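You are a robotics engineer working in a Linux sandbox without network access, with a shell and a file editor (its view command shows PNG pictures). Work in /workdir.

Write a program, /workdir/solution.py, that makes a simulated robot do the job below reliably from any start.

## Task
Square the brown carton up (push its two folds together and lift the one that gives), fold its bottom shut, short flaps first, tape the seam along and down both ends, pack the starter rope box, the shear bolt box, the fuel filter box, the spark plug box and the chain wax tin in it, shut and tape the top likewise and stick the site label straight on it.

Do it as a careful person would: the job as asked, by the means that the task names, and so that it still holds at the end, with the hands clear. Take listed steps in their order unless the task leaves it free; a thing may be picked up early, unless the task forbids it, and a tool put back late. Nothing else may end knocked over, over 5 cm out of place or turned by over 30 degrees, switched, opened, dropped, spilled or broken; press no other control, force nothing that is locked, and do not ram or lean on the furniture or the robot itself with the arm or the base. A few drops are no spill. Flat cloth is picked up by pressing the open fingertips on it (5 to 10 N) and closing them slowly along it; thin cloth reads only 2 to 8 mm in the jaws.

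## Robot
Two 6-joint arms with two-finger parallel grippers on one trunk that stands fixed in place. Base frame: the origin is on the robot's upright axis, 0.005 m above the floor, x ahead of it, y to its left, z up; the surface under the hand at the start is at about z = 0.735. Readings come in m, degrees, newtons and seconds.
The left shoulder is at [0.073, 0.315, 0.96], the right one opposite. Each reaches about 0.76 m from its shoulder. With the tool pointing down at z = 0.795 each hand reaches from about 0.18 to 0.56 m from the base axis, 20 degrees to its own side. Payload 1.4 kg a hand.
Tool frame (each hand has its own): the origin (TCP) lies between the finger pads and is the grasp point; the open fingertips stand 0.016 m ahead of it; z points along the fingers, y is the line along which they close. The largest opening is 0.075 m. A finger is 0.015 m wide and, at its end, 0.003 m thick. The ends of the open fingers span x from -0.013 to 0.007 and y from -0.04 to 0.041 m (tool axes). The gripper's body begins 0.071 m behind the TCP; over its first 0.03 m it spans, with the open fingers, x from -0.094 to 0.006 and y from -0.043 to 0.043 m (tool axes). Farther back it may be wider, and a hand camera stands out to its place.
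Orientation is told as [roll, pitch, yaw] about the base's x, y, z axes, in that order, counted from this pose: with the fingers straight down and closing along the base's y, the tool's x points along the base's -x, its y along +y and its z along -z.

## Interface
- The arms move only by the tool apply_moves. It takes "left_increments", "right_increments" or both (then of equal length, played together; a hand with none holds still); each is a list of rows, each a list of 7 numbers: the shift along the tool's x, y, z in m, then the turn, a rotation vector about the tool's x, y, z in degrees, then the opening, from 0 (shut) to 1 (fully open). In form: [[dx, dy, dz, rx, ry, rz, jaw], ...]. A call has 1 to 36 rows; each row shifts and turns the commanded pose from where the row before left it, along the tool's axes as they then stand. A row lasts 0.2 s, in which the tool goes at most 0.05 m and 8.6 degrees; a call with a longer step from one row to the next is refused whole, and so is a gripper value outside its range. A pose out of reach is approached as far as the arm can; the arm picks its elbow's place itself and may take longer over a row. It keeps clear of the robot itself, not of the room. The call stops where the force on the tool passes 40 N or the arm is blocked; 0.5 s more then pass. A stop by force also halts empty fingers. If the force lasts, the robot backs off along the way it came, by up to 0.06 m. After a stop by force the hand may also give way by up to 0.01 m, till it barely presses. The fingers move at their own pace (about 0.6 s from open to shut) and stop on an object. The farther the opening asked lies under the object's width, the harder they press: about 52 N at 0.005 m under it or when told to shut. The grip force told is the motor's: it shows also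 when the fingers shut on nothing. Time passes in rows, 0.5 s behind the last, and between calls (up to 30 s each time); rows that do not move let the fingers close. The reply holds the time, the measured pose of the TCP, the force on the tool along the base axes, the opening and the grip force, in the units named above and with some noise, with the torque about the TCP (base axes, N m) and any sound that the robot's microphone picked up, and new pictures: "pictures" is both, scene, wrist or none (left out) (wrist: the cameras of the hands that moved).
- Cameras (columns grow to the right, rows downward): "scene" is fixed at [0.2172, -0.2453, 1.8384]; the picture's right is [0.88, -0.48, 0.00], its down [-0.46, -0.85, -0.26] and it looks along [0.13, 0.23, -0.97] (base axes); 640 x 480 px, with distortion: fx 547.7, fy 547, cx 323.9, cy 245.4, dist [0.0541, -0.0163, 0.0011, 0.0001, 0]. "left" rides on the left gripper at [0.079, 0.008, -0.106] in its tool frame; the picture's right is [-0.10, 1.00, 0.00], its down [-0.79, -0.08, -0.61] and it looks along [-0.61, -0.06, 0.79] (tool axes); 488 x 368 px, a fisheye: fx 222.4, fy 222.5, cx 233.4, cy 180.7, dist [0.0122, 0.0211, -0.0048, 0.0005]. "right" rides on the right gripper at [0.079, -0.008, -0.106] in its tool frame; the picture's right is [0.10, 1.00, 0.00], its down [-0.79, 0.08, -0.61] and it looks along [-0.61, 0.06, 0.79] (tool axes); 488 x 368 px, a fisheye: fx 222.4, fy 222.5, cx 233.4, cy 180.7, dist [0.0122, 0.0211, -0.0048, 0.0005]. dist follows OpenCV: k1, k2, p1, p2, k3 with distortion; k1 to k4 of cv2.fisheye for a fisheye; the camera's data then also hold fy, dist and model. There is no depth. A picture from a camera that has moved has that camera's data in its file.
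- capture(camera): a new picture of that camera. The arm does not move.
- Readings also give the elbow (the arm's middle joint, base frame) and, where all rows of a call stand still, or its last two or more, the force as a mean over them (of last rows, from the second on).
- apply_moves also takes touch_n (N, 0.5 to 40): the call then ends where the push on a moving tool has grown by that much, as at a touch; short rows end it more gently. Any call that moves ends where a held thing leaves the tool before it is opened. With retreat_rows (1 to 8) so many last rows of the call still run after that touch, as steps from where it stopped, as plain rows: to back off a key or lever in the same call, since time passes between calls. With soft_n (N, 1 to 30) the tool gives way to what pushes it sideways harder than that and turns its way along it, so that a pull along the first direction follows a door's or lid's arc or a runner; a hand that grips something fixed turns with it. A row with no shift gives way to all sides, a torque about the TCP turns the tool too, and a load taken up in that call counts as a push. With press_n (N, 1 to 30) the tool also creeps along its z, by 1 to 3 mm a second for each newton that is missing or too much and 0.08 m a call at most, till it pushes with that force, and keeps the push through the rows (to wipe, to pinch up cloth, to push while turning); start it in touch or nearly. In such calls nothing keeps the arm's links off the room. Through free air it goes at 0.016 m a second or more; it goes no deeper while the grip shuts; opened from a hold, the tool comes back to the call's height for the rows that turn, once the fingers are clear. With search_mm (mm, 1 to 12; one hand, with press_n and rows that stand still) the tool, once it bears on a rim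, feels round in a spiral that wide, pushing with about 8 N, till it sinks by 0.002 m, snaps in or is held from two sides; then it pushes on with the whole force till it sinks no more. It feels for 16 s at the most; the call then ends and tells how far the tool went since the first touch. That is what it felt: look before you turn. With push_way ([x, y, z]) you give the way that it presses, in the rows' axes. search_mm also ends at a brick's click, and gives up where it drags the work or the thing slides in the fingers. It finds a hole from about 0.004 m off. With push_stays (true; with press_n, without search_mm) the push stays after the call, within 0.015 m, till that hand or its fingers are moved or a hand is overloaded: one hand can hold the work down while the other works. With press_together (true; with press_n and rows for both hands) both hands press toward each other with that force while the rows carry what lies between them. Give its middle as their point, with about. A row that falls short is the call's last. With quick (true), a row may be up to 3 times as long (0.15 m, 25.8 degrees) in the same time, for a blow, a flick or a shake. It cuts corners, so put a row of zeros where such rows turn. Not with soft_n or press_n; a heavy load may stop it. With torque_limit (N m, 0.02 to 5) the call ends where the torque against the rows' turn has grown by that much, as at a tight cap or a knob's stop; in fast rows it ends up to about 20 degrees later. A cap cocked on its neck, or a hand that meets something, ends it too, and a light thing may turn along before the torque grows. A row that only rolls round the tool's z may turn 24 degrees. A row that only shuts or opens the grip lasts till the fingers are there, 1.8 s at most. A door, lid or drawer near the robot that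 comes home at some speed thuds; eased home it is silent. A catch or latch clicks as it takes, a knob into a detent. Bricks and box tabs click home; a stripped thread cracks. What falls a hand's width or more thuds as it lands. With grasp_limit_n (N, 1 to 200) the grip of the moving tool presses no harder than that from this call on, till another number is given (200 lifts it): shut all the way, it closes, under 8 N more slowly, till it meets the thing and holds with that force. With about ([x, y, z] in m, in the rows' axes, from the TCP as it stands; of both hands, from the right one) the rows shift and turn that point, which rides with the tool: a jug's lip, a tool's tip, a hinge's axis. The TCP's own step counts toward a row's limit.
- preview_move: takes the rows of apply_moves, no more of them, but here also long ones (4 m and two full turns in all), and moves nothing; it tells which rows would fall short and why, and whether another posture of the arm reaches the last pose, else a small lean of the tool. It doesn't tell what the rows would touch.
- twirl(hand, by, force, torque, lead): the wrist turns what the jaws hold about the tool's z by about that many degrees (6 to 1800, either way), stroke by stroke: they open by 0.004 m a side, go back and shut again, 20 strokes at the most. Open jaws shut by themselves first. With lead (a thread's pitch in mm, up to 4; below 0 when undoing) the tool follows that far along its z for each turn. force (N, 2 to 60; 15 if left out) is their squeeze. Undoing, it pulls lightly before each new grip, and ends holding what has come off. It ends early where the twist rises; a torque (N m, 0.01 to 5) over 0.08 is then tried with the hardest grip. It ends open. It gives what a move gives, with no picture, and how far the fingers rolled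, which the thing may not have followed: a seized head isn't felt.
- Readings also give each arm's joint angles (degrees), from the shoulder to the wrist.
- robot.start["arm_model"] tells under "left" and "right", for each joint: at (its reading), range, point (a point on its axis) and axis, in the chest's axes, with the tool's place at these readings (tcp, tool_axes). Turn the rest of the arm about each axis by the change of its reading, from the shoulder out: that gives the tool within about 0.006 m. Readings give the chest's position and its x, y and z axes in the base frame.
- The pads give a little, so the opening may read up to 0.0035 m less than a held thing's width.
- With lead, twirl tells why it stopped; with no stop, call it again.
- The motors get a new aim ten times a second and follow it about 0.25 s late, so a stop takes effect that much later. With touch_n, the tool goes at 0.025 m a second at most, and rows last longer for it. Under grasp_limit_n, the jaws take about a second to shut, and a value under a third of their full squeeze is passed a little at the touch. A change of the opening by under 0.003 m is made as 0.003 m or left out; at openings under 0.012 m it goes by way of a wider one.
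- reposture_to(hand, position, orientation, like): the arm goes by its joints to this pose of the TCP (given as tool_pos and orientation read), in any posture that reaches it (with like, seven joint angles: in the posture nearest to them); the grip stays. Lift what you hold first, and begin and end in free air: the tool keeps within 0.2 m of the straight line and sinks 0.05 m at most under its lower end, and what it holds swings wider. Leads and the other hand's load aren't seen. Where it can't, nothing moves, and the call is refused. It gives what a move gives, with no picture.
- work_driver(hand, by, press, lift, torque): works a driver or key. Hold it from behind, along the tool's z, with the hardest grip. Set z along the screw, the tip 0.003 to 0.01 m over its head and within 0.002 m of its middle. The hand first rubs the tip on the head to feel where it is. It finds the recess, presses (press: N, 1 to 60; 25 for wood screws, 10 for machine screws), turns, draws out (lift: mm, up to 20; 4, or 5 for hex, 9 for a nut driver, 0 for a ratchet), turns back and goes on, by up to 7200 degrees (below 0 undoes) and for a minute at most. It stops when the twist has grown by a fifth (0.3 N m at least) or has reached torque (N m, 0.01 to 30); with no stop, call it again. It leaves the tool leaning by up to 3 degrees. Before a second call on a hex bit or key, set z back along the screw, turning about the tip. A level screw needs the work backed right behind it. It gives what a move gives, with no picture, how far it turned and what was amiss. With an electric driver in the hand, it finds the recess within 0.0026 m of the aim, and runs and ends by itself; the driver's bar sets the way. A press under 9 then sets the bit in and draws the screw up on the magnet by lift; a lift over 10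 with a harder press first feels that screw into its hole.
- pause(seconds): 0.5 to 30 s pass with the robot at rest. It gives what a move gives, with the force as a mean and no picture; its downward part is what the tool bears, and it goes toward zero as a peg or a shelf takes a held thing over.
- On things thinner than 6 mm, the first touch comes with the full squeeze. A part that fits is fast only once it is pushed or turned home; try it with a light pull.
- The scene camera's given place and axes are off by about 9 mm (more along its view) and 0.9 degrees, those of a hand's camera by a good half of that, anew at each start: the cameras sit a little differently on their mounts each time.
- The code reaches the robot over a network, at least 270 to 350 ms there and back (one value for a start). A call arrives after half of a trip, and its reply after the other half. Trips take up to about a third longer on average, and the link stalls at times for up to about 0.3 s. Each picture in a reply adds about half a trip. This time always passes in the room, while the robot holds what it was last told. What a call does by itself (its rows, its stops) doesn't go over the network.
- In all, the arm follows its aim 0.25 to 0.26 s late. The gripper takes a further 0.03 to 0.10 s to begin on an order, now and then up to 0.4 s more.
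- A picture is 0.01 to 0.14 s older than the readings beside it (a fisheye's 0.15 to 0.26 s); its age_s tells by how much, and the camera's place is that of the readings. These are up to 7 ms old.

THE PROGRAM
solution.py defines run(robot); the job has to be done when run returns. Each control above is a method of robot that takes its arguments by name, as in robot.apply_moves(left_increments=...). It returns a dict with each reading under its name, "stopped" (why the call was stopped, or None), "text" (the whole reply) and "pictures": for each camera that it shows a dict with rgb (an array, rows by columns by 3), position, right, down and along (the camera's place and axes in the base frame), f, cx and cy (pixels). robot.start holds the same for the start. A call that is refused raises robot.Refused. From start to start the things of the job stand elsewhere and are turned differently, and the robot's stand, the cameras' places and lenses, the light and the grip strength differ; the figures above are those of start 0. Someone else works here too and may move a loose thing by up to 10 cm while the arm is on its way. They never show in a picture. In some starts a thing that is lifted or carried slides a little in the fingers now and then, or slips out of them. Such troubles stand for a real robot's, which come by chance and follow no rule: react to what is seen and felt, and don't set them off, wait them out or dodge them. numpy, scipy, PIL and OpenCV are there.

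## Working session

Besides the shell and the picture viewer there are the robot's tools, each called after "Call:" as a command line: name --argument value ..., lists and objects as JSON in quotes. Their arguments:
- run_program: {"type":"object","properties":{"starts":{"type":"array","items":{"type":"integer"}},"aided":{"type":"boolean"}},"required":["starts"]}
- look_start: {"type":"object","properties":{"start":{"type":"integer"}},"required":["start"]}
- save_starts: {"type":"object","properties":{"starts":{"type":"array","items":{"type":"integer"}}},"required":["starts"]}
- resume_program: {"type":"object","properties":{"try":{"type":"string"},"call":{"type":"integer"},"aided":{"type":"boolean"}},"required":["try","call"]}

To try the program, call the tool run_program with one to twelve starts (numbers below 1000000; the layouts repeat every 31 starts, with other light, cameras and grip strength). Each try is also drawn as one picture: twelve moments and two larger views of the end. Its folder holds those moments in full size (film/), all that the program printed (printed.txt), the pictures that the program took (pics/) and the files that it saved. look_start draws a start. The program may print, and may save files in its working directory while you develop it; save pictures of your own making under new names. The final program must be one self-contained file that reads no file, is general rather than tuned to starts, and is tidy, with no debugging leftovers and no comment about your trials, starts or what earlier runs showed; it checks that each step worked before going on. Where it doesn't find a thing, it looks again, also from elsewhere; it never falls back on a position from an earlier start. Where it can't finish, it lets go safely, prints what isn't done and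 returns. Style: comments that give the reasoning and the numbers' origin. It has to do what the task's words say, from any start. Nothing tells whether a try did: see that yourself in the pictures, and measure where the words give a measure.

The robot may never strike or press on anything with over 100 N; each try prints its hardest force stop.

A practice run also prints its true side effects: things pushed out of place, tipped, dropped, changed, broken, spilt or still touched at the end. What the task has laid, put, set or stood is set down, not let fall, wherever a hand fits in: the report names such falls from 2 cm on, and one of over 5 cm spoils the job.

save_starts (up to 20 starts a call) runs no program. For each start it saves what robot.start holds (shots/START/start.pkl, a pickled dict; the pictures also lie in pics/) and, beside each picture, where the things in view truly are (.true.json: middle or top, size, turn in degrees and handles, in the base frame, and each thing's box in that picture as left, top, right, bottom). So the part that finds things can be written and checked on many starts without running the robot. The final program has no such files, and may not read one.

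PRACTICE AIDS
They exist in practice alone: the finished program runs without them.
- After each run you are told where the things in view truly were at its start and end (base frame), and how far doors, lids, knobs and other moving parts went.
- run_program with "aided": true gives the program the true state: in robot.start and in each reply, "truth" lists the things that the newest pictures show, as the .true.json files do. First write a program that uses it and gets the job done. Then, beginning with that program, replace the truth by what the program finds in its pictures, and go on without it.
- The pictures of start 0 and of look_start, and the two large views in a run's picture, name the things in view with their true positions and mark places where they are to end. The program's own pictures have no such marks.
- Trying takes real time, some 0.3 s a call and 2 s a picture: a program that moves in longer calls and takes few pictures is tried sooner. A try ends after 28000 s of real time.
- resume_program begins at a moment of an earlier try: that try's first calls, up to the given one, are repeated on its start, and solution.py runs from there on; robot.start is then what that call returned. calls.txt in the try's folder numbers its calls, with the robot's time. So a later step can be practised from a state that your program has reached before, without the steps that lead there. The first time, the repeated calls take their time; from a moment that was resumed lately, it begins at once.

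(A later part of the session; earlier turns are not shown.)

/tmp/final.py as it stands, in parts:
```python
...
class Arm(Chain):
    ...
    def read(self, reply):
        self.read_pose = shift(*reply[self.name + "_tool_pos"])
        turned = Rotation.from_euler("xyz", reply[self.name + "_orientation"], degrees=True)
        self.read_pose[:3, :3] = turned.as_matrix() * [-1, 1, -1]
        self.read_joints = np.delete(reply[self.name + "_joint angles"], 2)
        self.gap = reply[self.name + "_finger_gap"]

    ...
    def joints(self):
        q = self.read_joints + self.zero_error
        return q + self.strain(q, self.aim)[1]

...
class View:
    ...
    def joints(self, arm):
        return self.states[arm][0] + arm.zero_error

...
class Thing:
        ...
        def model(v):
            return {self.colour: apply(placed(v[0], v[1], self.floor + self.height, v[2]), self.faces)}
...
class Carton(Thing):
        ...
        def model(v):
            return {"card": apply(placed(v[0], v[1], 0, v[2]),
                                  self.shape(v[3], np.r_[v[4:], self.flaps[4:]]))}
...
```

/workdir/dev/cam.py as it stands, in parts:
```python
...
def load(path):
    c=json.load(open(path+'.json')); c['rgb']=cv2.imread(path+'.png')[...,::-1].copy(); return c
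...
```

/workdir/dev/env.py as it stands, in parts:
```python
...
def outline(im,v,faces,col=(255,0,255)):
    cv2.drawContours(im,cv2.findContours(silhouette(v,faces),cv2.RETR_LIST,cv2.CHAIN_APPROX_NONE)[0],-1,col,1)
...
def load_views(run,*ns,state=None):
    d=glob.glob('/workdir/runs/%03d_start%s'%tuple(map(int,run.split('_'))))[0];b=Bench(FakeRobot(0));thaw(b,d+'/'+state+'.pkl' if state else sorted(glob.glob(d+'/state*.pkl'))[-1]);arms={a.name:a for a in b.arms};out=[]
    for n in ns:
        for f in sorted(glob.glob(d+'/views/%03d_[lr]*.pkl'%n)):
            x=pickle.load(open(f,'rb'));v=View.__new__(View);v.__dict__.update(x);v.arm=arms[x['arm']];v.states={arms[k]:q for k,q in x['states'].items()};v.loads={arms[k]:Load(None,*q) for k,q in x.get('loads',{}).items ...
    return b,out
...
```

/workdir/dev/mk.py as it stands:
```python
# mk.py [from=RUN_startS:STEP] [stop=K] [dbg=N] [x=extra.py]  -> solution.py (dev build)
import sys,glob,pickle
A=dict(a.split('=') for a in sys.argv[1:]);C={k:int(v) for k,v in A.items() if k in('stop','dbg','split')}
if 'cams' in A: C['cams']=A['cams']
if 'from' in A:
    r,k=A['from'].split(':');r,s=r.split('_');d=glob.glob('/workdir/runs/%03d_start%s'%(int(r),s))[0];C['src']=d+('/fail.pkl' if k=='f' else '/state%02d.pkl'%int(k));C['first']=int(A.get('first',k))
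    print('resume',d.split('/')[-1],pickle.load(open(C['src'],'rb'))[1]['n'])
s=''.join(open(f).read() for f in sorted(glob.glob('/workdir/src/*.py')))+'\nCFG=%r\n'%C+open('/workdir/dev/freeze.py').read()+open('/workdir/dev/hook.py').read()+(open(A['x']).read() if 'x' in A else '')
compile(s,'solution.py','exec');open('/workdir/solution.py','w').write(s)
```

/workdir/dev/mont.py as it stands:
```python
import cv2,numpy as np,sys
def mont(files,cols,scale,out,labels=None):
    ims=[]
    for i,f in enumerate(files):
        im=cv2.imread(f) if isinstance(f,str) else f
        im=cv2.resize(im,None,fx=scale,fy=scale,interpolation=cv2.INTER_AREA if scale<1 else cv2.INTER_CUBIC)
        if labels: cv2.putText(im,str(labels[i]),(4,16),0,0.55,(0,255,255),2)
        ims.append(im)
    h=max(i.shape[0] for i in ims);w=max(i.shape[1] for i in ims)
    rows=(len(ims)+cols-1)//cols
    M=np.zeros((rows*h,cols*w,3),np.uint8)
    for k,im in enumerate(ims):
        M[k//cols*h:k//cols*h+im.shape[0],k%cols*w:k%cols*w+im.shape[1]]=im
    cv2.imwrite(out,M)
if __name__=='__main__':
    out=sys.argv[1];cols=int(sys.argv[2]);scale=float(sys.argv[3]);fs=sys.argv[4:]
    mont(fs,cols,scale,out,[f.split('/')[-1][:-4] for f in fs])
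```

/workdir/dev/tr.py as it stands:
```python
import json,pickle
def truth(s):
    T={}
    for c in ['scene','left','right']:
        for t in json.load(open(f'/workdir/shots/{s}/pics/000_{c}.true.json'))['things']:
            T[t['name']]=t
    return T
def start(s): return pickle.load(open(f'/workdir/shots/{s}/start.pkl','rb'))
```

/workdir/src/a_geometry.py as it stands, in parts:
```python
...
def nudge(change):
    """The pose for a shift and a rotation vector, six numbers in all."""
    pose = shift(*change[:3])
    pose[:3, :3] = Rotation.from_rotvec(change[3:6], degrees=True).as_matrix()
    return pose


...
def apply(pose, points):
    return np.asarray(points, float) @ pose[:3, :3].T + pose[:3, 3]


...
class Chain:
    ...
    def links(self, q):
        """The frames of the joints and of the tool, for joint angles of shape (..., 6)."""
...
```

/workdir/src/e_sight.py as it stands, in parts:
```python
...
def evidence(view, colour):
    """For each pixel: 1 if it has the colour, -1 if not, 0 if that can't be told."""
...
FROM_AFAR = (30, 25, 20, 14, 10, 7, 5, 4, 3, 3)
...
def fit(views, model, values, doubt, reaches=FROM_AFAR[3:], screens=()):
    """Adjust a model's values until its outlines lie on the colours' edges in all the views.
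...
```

```bash
cd /workdir; grep -h "gauge.*tape gun" runs/1{44,45,47,49,51,52,54,57}_*/log.txt | tr -d '[]' | awk '{printf "%.0f/%.2f%s ", $7, $8, ($10=="True"?"F":"")}'; cat > dev/ga.py <<'E'
exec(open('/workdir/dev/env.py').read())
def gview(run,n):
    b,(v,)=load_views(run,n);arm=v.arm;load=v.loads.pop(arm);P=arm.links(v.joints(arm))[-1];g=b.gun
    pose=lambda x:P@nudge([*x[:3],0,x[3],0])@load.seat
    return v,lambda x:{g.colour:apply(pose(x),g.faces)}
if __name__=='__main__':
    ims=[]
    for a in sys.argv[1:]:
        run,n=a.split(':');v,model=gview(run,int(n));im=np.ascontiguousarray(v.rgb[...,::-1]);F=[]
        for s in (-12,-6,0,6,12,18):
            f=fit([v],model,[0,0,0,s],[.006,.003,.006,6],FROM_AFAR[4:]);F.append(f);print(a,s,f.values*[1e3,1e3,1e3,1],'%.2f %d'%(f.match,f.shown))
        f=max(F,key=lambda f:f.match);outline(im,v,model(np.zeros(4))['gun'],(0,255,0));outline(im,v,model(f.values)['gun'])
        ims.append(np.vstack([im,cv2.cvtColor(np.uint8(127+127*evidence(v,'gun')),cv2.COLOR_GRAY2BGR)]))
    cv2.imwrite('/workdir/v/a.png',np.hstack(ims))
E
echo; python3 dev/ga.py 154_197:112 157_203:287 157_203:301
```

```text
1/0.89 3/0.84 3/0.74 2/0.74 1/0.86 4/0.82 1/0.79 1/0.72 0/0.79 0/0.85 1/0.84 1/0.85 -0/0.81 1/0.61 1/0.83 0/0.94 2/0.75 1/0.83 1/0.81 1/0.80 0/0.93 0/0.84 4/0.76 1/0.72 2/0.66 1/0.81 0/0.89 1/0.84 -1/0.71F 1/0.83 0/0.95 1/0.78 1/0.94 0/0.93 1/0.82 1/0.62 1/0.89F 2/0.73 2/0.69 7/0.84F 0/0.88 1/0.73 1/0.81F 1/0.70 2/0.55 0/0.78 0/0.67 1/0.90 1/0.79 -1/0.67 0/0.77F 2/0.67 3/0.73 0/0.84 1/0.68 1/1.00 1/0.87 1/0.82 1/0.67 1/0.58 1/0.89 0/0.84 -0/0.92 6/0.79F -4/0.83 1/0.73 3/0.74F 3/0.56 1/0.60 0/0.80F 0/0.83F -1/0.83 0/0.85 4/0.97 1/0.79 -0/0.73 3/0.75 1/0.70 1/0.82 0/0.98 1/0.95 1/0.87 1/0.81 1/0.94 1/0.67 0/0.74 0/0.77 0/0.88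 1/0.78 -0/0.89 1/0.78 -0/0.76 1/0.96 1/0.76 1/0.79 2/0.57 3/0.79 0/0.84 0/0.68 1/0.91 -1/0.80 1/0.76 1/0.76 1/0.88 -1/0.46 1/0.69 0/0.85 5/0.63 5/0.84 2/0.72 -1/0.74 7/0.81F 2/0.75F 2/0.94 1/0.90 1/0.81 -0/0.82 1/0.85 1/0.63 2/0.71 5/0.83 1/0.76 1/0.82 1/0.81 0/0.94 2/0.87 0/0.73 2/0.68 1/0.79 1/0.70 0/0.86 0/0.85F 1/0.92 1/0.90 1/0.70 -0/0.65 0/0.72 0/0.77 1/0.99 1/0.97 1/0.86 1/0.86 1/0.80 0/0.74 1/0.71 0/0.83 1/0.96 1/0.68 1/0.95 1/0.96 1/0.74 1/0.67 -0/0.92F -0/0.80F 0/0.95 0/0.88 5/0.89 2/0.71 1/0.97 2/0.87F 7/0.53F 4/0.83 1/1.00 0/0.82F 0/0.80 1/0.72 -1/0.93 2/0.59 1/0.69F 3/0.88 6/0.90 1/0.88 1/0.87 1/0.85 0/0.88 -4/0.61 5/0.80 5/0.79 1/0.88 0/0.78 1/0.65 0/0.96 0/0.86 0/0.94 0/0.77 1/0.89 1/0.76 1/0.77 1/0.74 
154_197:112 -12 [ 1.118  1.359  1.512 -8.796] 0.31 213
154_197:112 -6 [-0.86   1.297  1.372 -3.625] 0.29 202
154_197:112 0 [-2.649  1.607  0.609 -0.222] 0.36 203
154_197:112 6 [0.824 0.91  1.393 6.827] 0.65 428
154_197:112 12 [ 4.378 -4.149 -3.303 13.404] 0.47 121
154_197:112 18 [ 1.49  -3.974 -4.337 16.452] 0.51 110
157_203:287 -12 [ 2.633  1.387  4.568 -4.75 ] 0.66 230
157_203:287 -6 [ 2.288  1.576  4.403 -4.38 ] 0.59 243
157_203:287 0 [ 1.961  1.574  3.758 -4.104] 0.61 218
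157_203:287 6 [ 0.125  0.65  -0.326  5.114] 0.29 331
157_203:287 12 [ 0.61   0.854 -0.425 10.781] 0.28 183
157_203:287 18 [ 0.629  0.515 -1.418 18.701] 0.18 77
157_203:301 -12 [ 6.827 -0.047  0.285 -4.966] 0.59 166
157_203:301 -6 [-0.436  1.217 -2.674  4.99 ] 0.81 237
157_203:301 0 [-0.405  1.204 -2.931  5.076] 0.80 235
157_203:301 6 [-0.351  1.089 -3.182  5.178] 0.78 258
157_203:301 12 [-0.856  1.099 -3.086  5.327] 0.80 259
157_203:301 18 [ 0.74   1.233 -0.975 18.152] 0.20 172
```

View /workdir/v/a.png

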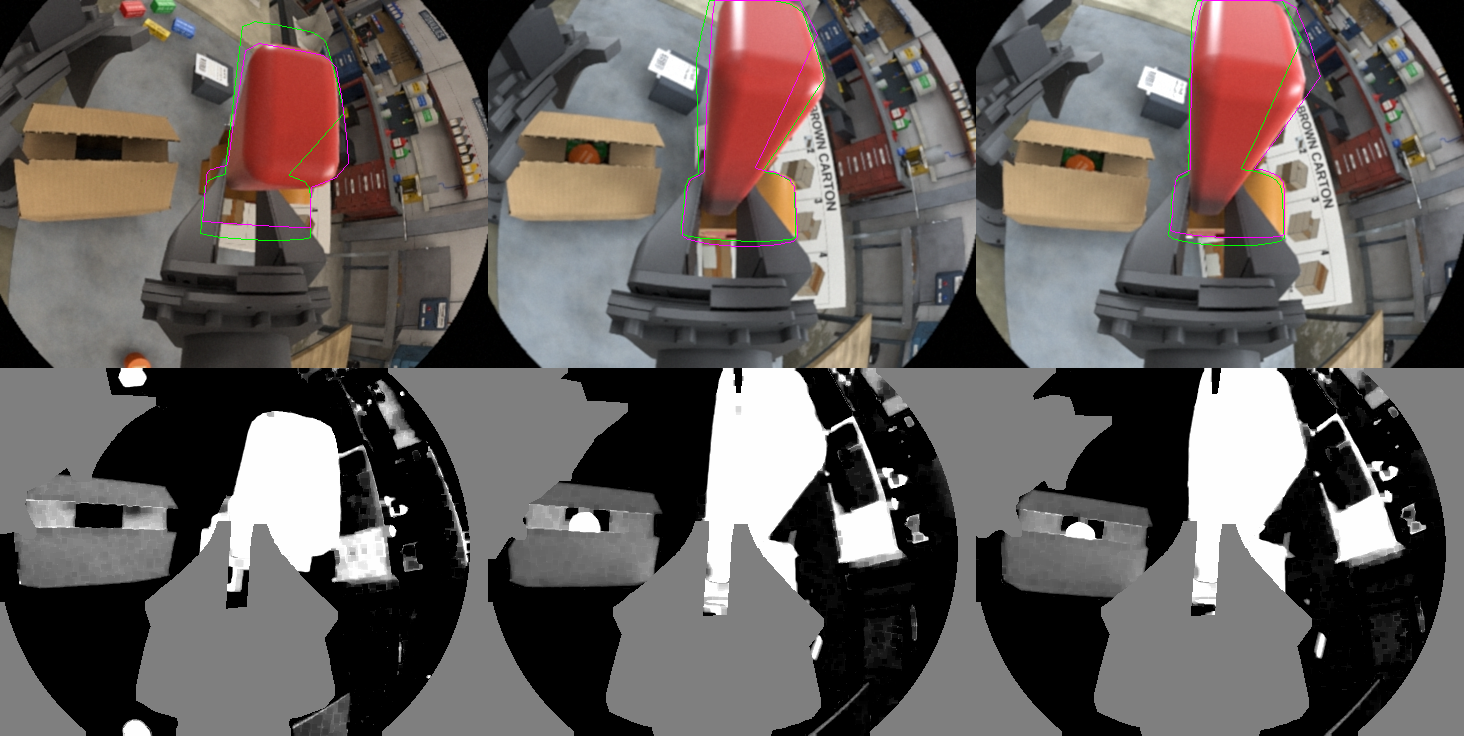

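```bash
cd /workdir; cat > dev/tp.py <<'E'
import glob,re,sys
rows=[]
for f in sorted(sum([glob.glob('/workdir/runs/%s_start*/log.txt'%r) for r in sys.argv[1].split(',')],[])):
    cur=None;g=''
    for l in open(f):
        if 'gauge' in l and 'gun' in l: g=re.sub(r'\s+',' ',l[l.index('['):]).strip()
        if l.strip().startswith('shut ('): cur=dict(run=f.split('/')[-2].replace('start',''),tilt=eval(l[l.index('('):l.index(')')+1]),g=g,p=[]);rows.append(cur)
        m=re.match(r'\s+(\w+) (\d+) (True|False) \|r e\[(.*?)\]',l)
        if m and cur: cur['p'].append((m[1],int(m[2]),m[3]=='True',list(map(int,m[4].split()))))
from collections import Counter
print(Counter(r['tilt'] for r in rows))
for r in rows:
    s=''.join(str(p[1])+'S'*p[2] for p in r['p'])
    if r['tilt'][0]>=int(sys.argv[2]) or not s.startswith('11') or 'S' in s[:-3] and 'S' in s[:8]: print(r['run'],r['tilt'],s,r['g'],r['p'][0][3] if r['p'] else '')
E
python3 dev/tp.py 141,144,145,147,149,151,152,154,157 18
```

```text
Counter({(15, 48, 11): 60, (18, 48, 14): 52, (12, 43, 8): 52, (15, 43, 11): 24, (12, 48, 8): 17, (18, 43, 14): 6})
141_106 (18, 48, 14) 111150110S0 [-0.873 3.836 1.093] 0.8173 286.1 False [8, -2, 4]
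141_71 (12, 43, 8) 11102S000000 [3.137 4.24 3.388] 0.7045 272.1 False [8, 1, 1]
141_83 (18, 43, 14) 111151010S0 [0.211 2.478 0.158] 0.9422 151.9 False [9, 4, 3]
141_86 (18, 48, 14) 1111410100S0 [0.751 1.002 0.901] 0.772 232.5 False [4, 0, -1]
141_86 (18, 48, 14) 111141110S0 [-0.964 1.814 0.991] 0.9709 238 True [9, 2, 2]
141_88 (12, 43, 8) 0000 [ 1.336 -2.269 5.64 ] 0.6715 305.4 False [9, 1, 1]
144_107 (18, 48, 14) 111151010S0 [0.648 1.185 0.761] 0.8875 246.1 False [0, -1, -1]
144_107 (18, 48, 14) 111141110S0 [0.995 0.356 2.99 ] 0.8372 321.8 False [6, 1, 0]
144_109 (12, 48, 8)  [2.035 1.619 0.769] 0.8577 220.7 False 
144_110 (12, 43, 8) 1111300S0000 [-1.385 6.741 3.888] 0.817 310.8 False [1, 1, 0]
144_110 (18, 48, 14) 111140111S0S0 [-0.984 2.124 0.632] 0.7209 227 False [7, 3, 2]
144_117 (18, 48, 14) 1111410100S0 [0.263 0.121 1.535] 0.753 244.3 False [3, 0, -3]
145_124 (18, 43, 14) 1111500100S0 [-0.499 -3.142 -1.372] 0.7095 245.3 True [1, 1, 3]
145_125 (18, 48, 14) 111151010S0 [1.717 0.183 0.831] 0.8293 333.8 False [3, 1, -1]
145_125 (18, 48, 14) 111141011S0S0 [ 1.788 -0.199 0.362] 0.9495 312.2 False [5, 3, 3]
145_126 (18, 48, 14) 111150110S0 [ 3.087 -0.606 0.549] 0.7767 264 False [1, 1, -4]
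145_129 (18, 48, 14) 111141011S0S0 [-2.438 1.62 0.823] 0.8924 301.2 True [3, 3, -1]
145_130 (18, 43, 14) 111150011S0S0 [-0.871 2.527 2.151] 0.6854 277.6 False [9, -1, 2]
145_132 (12, 43, 8) 1111200S0000 [1.886 5.785 6.826] 0.8434 257.3 True [8, 0, 1]
145_137 (18, 48, 14) 1111501010S0 [2.634 2.434 1.441] 0.7277 285.3 False [3, -2, -1]
145_137 (18, 48, 14) 111141011S0S0 [-1.231 3.496 1.461] 0.8109 262.5 True [7, 0, 1]
147_138 (18, 48, 14) 111141020S0 [-0.084 2.344 0.925] 0.7026 268.3 False [3, 4, 2]
147_138 (18, 48, 14) 111150110S0 [ 1.364 -1.254 1.936] 0.5517 269.7 False [0, 4, -2]
147_140 (15, 48, 11) 1210511010S0 [1.59 2.543 1.091] 0.7878 230.7 False [6, 2, 3]
147_148 (18, 48, 14) 111141011S0S0 [-0.069 2.142 1.197] 0.734 247 False [7, 0, 2]
147_149 (18, 48, 14) 111140111S0S0 [-0.72 2.736 3.223] 0.5611 316.5 False [8, 5, 5]
149_151 (18, 48, 14) 111151010S0 [3.109 2.701 0.439] 0.8321 267.4 True [8, -2, 1]
149_151 (18, 48, 14) 111150011S0S0 [ 0.781 2.872 -0.64 ] 0.8279 239.5 False [11, 3, 6]
149_152 (18, 48, 14) 111141110S0 [-1.441 2.876 4.17 ] 0.973 255.7 False [3, 5, 0]
149_154 (18, 43, 14) 111050111S0S0 [1.157 1.668 0.642] 0.6963 184.5 False [2, 3, -3]
149_156 (18, 48, 14) 1111410100S0 [-0.386 1.119 0.863] 0.9519 243.7 False [4, -2, 0]
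149_157 (18, 48, 14) 1211501010S0 [-0.652 4.054 0.961] 0.8111 242.3 False [7, 2, 0]
149_157 (18, 48, 14) 111141110S0 [1.138 1.801 0.595] 0.9418 219.9 False [9, 3, 5]
149_158 (18, 48, 14) 111141011S0S0 [-0.948 0.804 0.332] 0.7363 163.9 False [3, 2, 2]
149_160 (18, 48, 14) 111151010S0 [0.835 1.482 1.186] 0.7827 231 False [1, 3, 1]
149_160 (18, 48, 14) 111051011S0S0 [-1.162 1.408 -0.047] 0.8946 231.5 False [1, 4, -4]
151_162 (18, 48, 14) 111150011S0S0 [-0.356 1.104 0.869] 0.9599 132.2 False [12, 1, 3]
151_163 (18, 48, 14) 111150011S0S0 [-0.061 1.676 0.594] 0.7866 178.7 False [4, 4, 2]
151_166 (18, 48, 14) 111151110S0 [1.676 0.444 1.121] 0.9146 254.5 False [5, 2, 1]
151_166 (18, 48, 14) 121141010S0 [ 1.462 -0.755 -1.202] 0.7989 242.5 False [1, 3, 0]
151_167 (18, 48, 14) 111151010S0 [0.673 2.449 1.145] 0.7589 275.4 False [0, 1, -1]
151_167 (18, 48, 14) 111151010S0 [0.175 0.834 0.958] 0.7552 260.6 False [3, 3, 1]
151_168 (18, 48, 14) 111141011S0S0 [-1.289 1.54 -0.505] 0.4584 132.5 False [5, -1, -1]
151_169 (18, 48, 14) 111151010S0 [-0.564 2.166 1.236] 0.6853 198.9 False [3, 0, -1]
151_172 (15, 48, 11) 0000 [-0.709 -0.487 -0.934] 0.7385 287 False [0, -1, -2]
152_178 (18, 48, 14) 111141011S0S0 [1.406 3.016 2.329] 0.8737 298.7 False [4, 3, 1]
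152_179 (18, 48, 14) 111150110S0 [0.422 1.736 0.366] 0.7292 144.1 False [1, 0, -3]
152_179 (18, 48, 14) 121150010S0 [0.313 3.124 1.886] 0.6821 203.9 False [7, 1, 8]
152_182 (18, 48, 14) 111151010S0 [0.933 2.553 0.466] 0.8649 218 False [0, 0, -3]
152_182 (18, 48, 14) 111150110S0 [-2.223 2.958 0.437] 0.8535 268.5 True [5, 1, -2]
152_185 (18, 48, 14) 111051110S0 [1.204 0.9 0.237] 0.7678 139.9 False [0, 5, 0]
154_187 (18, 48, 14) 111141110S0 [ 2.689 -0.284 0.538] 0.8575 133.2 False [3, 3, 1]
154_187 (18, 48, 14) 111141011S0S0 [1.169 1.286 0.775] 0.8646 147.2 False [3, 2, 0]
154_188 (18, 48, 14) 111251110S0 [-0.367 0.487 1.09 ] 0.804 282.6 False [5, 2, 1]
154_188 (18, 48, 14) 111151010S0 [ 1.629 -2.106 0.317] 0.7388 277.3 False [4, 4, 2]
154_191 (18, 48, 14) 111151010S0 [0.069 0.567 0.694] 0.9505 230.9 False [2, 2, -3]
154_191 (18, 48, 14) 111050111S0S0 [-0.484 1.037 0.864] 0.9563 212.5 False [6, 5, 4]
154_193 (15, 43, 11) 2S11051010S0 [-0.182 1.451 -0.175] 0.8033 212.5 True [11, -1, 3]
154_194 (18, 43, 14) 111141011S0S0 [-0.189 1.602 0.093] 0.8762 174.1 False [7, 1, 1]
154_197 (18, 48, 14) 0000 [1.536 0.797 6.785] 0.5254 375.7 True [-5, -3, -4]
154_197 (18, 48, 14) 111151110S0 [1.594 0.323 0.704] 0.9972 287.8 False [4, 1, 1]
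157_198 (18, 48, 14) 111141020S0 [0.514 2.42 0.5 ] 0.8159 259.7 True [-2, 1, 0]
157_199 (18, 48, 14) 111051110S0 [ 1.591 1.239 -0.731] 0.9273 203.1 False [1, 0, -4]
157_200 (18, 48, 14) 111141110S0 [-0.069 -1.858 1.827] 0.5883 228.9 False [4, 0, 1]
157_200 (18, 48, 14) 111141011S0S0 [-0.97 0.79 0.721] 0.6947 271.7 True [8, -3, 3]
157_202 (15, 48, 11) 1111501S10S0 [0.296 2.754 1.148] 0.8742 306.4 False [7, 4, -1]
157_203 (18, 43, 14) 0000 [ 1.961 3.758 -4.104] 0.6114 218.7 False [2, 4, 4]
```

```bash
cd /workdir; grep -h "tab #" runs/157_start200/log.txt runs/154_start187/log.txt runs/154_start191/log.txt runs/154_start194/log.txt | tr '\n' ' '; cat dev/pv.py | head -20; cat dev/ends.py
```

```text
  tab #152 [66 57]   tab #154 [80 75]   tab #345 [76 71]   tab #347 [74 70]   tab #124 [73 68]   tab #126 [85 80]   tab #341 [75 72]   tab #343 [78 65]   tab #142 [76 75]   tab #144 [86 79]   tab #339 [78 75]   tab #341 [78 77]   tab #129 [47 55]   tab #131 [89 77]   tab #323 [82 76]   tab #325 [56 56] # pv.py size RUN_START:n[lrs],n.. ... : chosen pictures of several runs -> v/a.png
import sys;exec(open('/workdir/dev/env.py').read())
S=int(sys.argv[1]);ims=[];lab=[]
for a in sys.argv[2:]:
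    run,ns=a.split(':');d=glob.glob('/workdir/runs/%03d_start%s'%tuple(map(int,run.split('_'))))[0]
    for n in ns.split(','):
        c=n.lstrip('0123456789') or 'lrs'
        for f in sorted(glob.glob(d+'/views/%03d_[%s]*.pkl'%(int(n.rstrip('lrs')),c))):
            im=pickle.load(open(f,'rb'))['rgb'][...,::-1];ims.append(cv2.resize(np.ascontiguousarray(im if 'scene' in f else im[::-1,::-1]),(S,S*3//4),interpolation=cv2.INTER_AREA));lab.append(run.split('_')[1]+':'+os.path.basename(f)[:5])
mont(ims,min(len(ims),1560//S),1,'/workdir/v/a.png',lab)
# ends.py '13[37]' : both end walls, rectified from views taken while packing -> v/a.png
import sys;exec(open('/workdir/dev/env.py').read())
import re
ims=[];lab=[]
for d in sorted(glob.glob('/workdir/runs/%s_start*'%sys.argv[1])):
    run='%d_%s'%(int(d[14:17]),d.split('start')[1]);L=open(d+'/log.txt').read()
    if '== 9' not in L: continue
    S=L[L.index('== 5'):L.index('== 6')];S=S[S.rindex(' shut ('):];rips=''.join(re.findall(r'\w (\d) (?:False|True) \|r',S))[:-2]
    best={}
    for m in re.finditer(r'fit #(\d+) carton  \[(.*?)\] \[ *(-?\d+)',L[L.index('== 8'):].split('== 14')[0]):
        b,V=load_views(run,int(m.group(1)),state='state05');P=placed(*map(float,m.group(2).split()),0,float(m.group(3)))
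        for v in V:
            e=(inv(P)@v.pose)[:3,3];s=np.sign(e[0]);w=e-[s*.114,0,.04]
            px=v.project(apply(P,np.stack([np.full((100,140),s*.114),*np.meshgrid(np.linspace(-.07,.07,140)*s,np.linspace(.095,-.005,100))],-1)))
            sc=w[0]*s/norm(w)**2*sample(unhidden(v),px[30:,30:110]).mean()**4
            if sc>best.get(s,(0,))[0]: best[s]=sc,sample(v.rgb,px)[...,::-1]
    ims.append(np.hstack([best.get(s,(0,np.zeros((100,140,3),np.uint8)))[1] for s in (-1,1)]));lab.append(run[4:]+' '+rips+'=%d'%sum(map(int,rips)))
mont(ims,5,1,'/workdir/v/a.png',lab)
```

```bash
cd /workdir; python3 dev/pv.py 390 157_200:347 154_187:343 154_191:341 154_194:131,325 157_202:327,354 157_203:323
```

```text
(no output)
```

View /workdir/v/a.png

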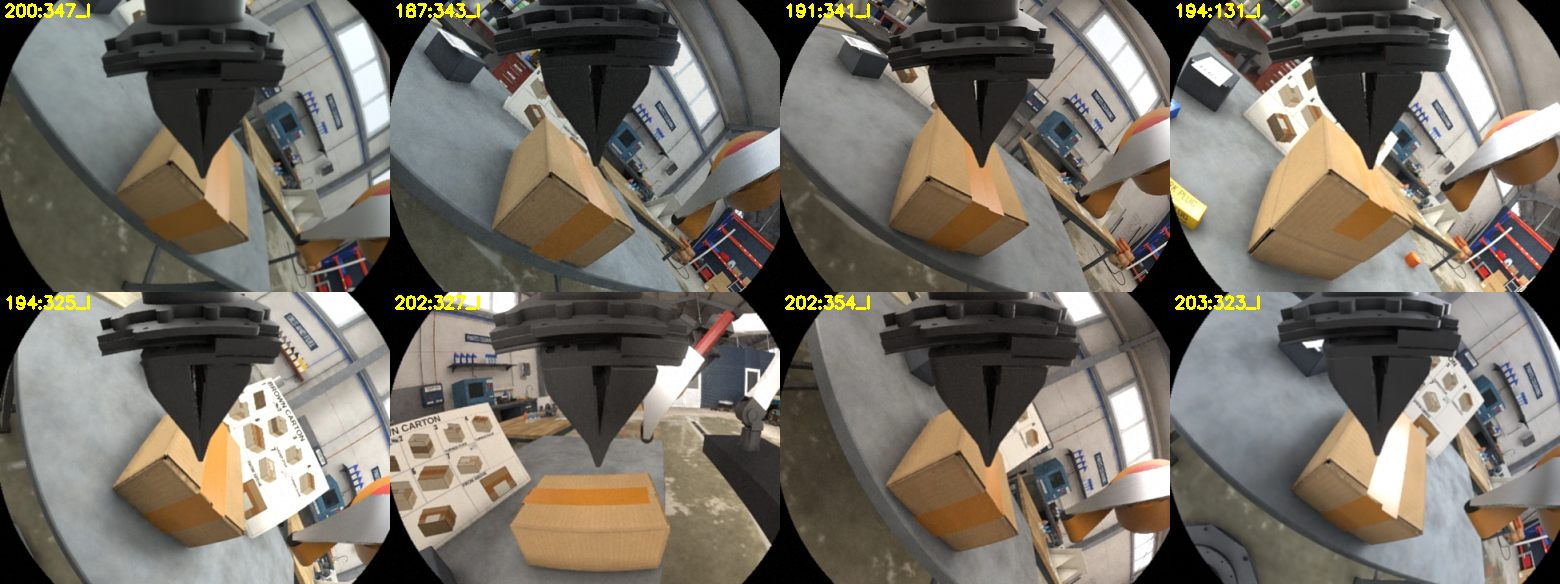

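```bash
cd /workdir; python3 dev/mk.py dbg=0; python3 dev/final.py /tmp/final.py; ls runs | tail -3
```

```text
unused arg facing tool
undefined set()
2817 lines; long: []
157_start207
157_start208
157_start209
```

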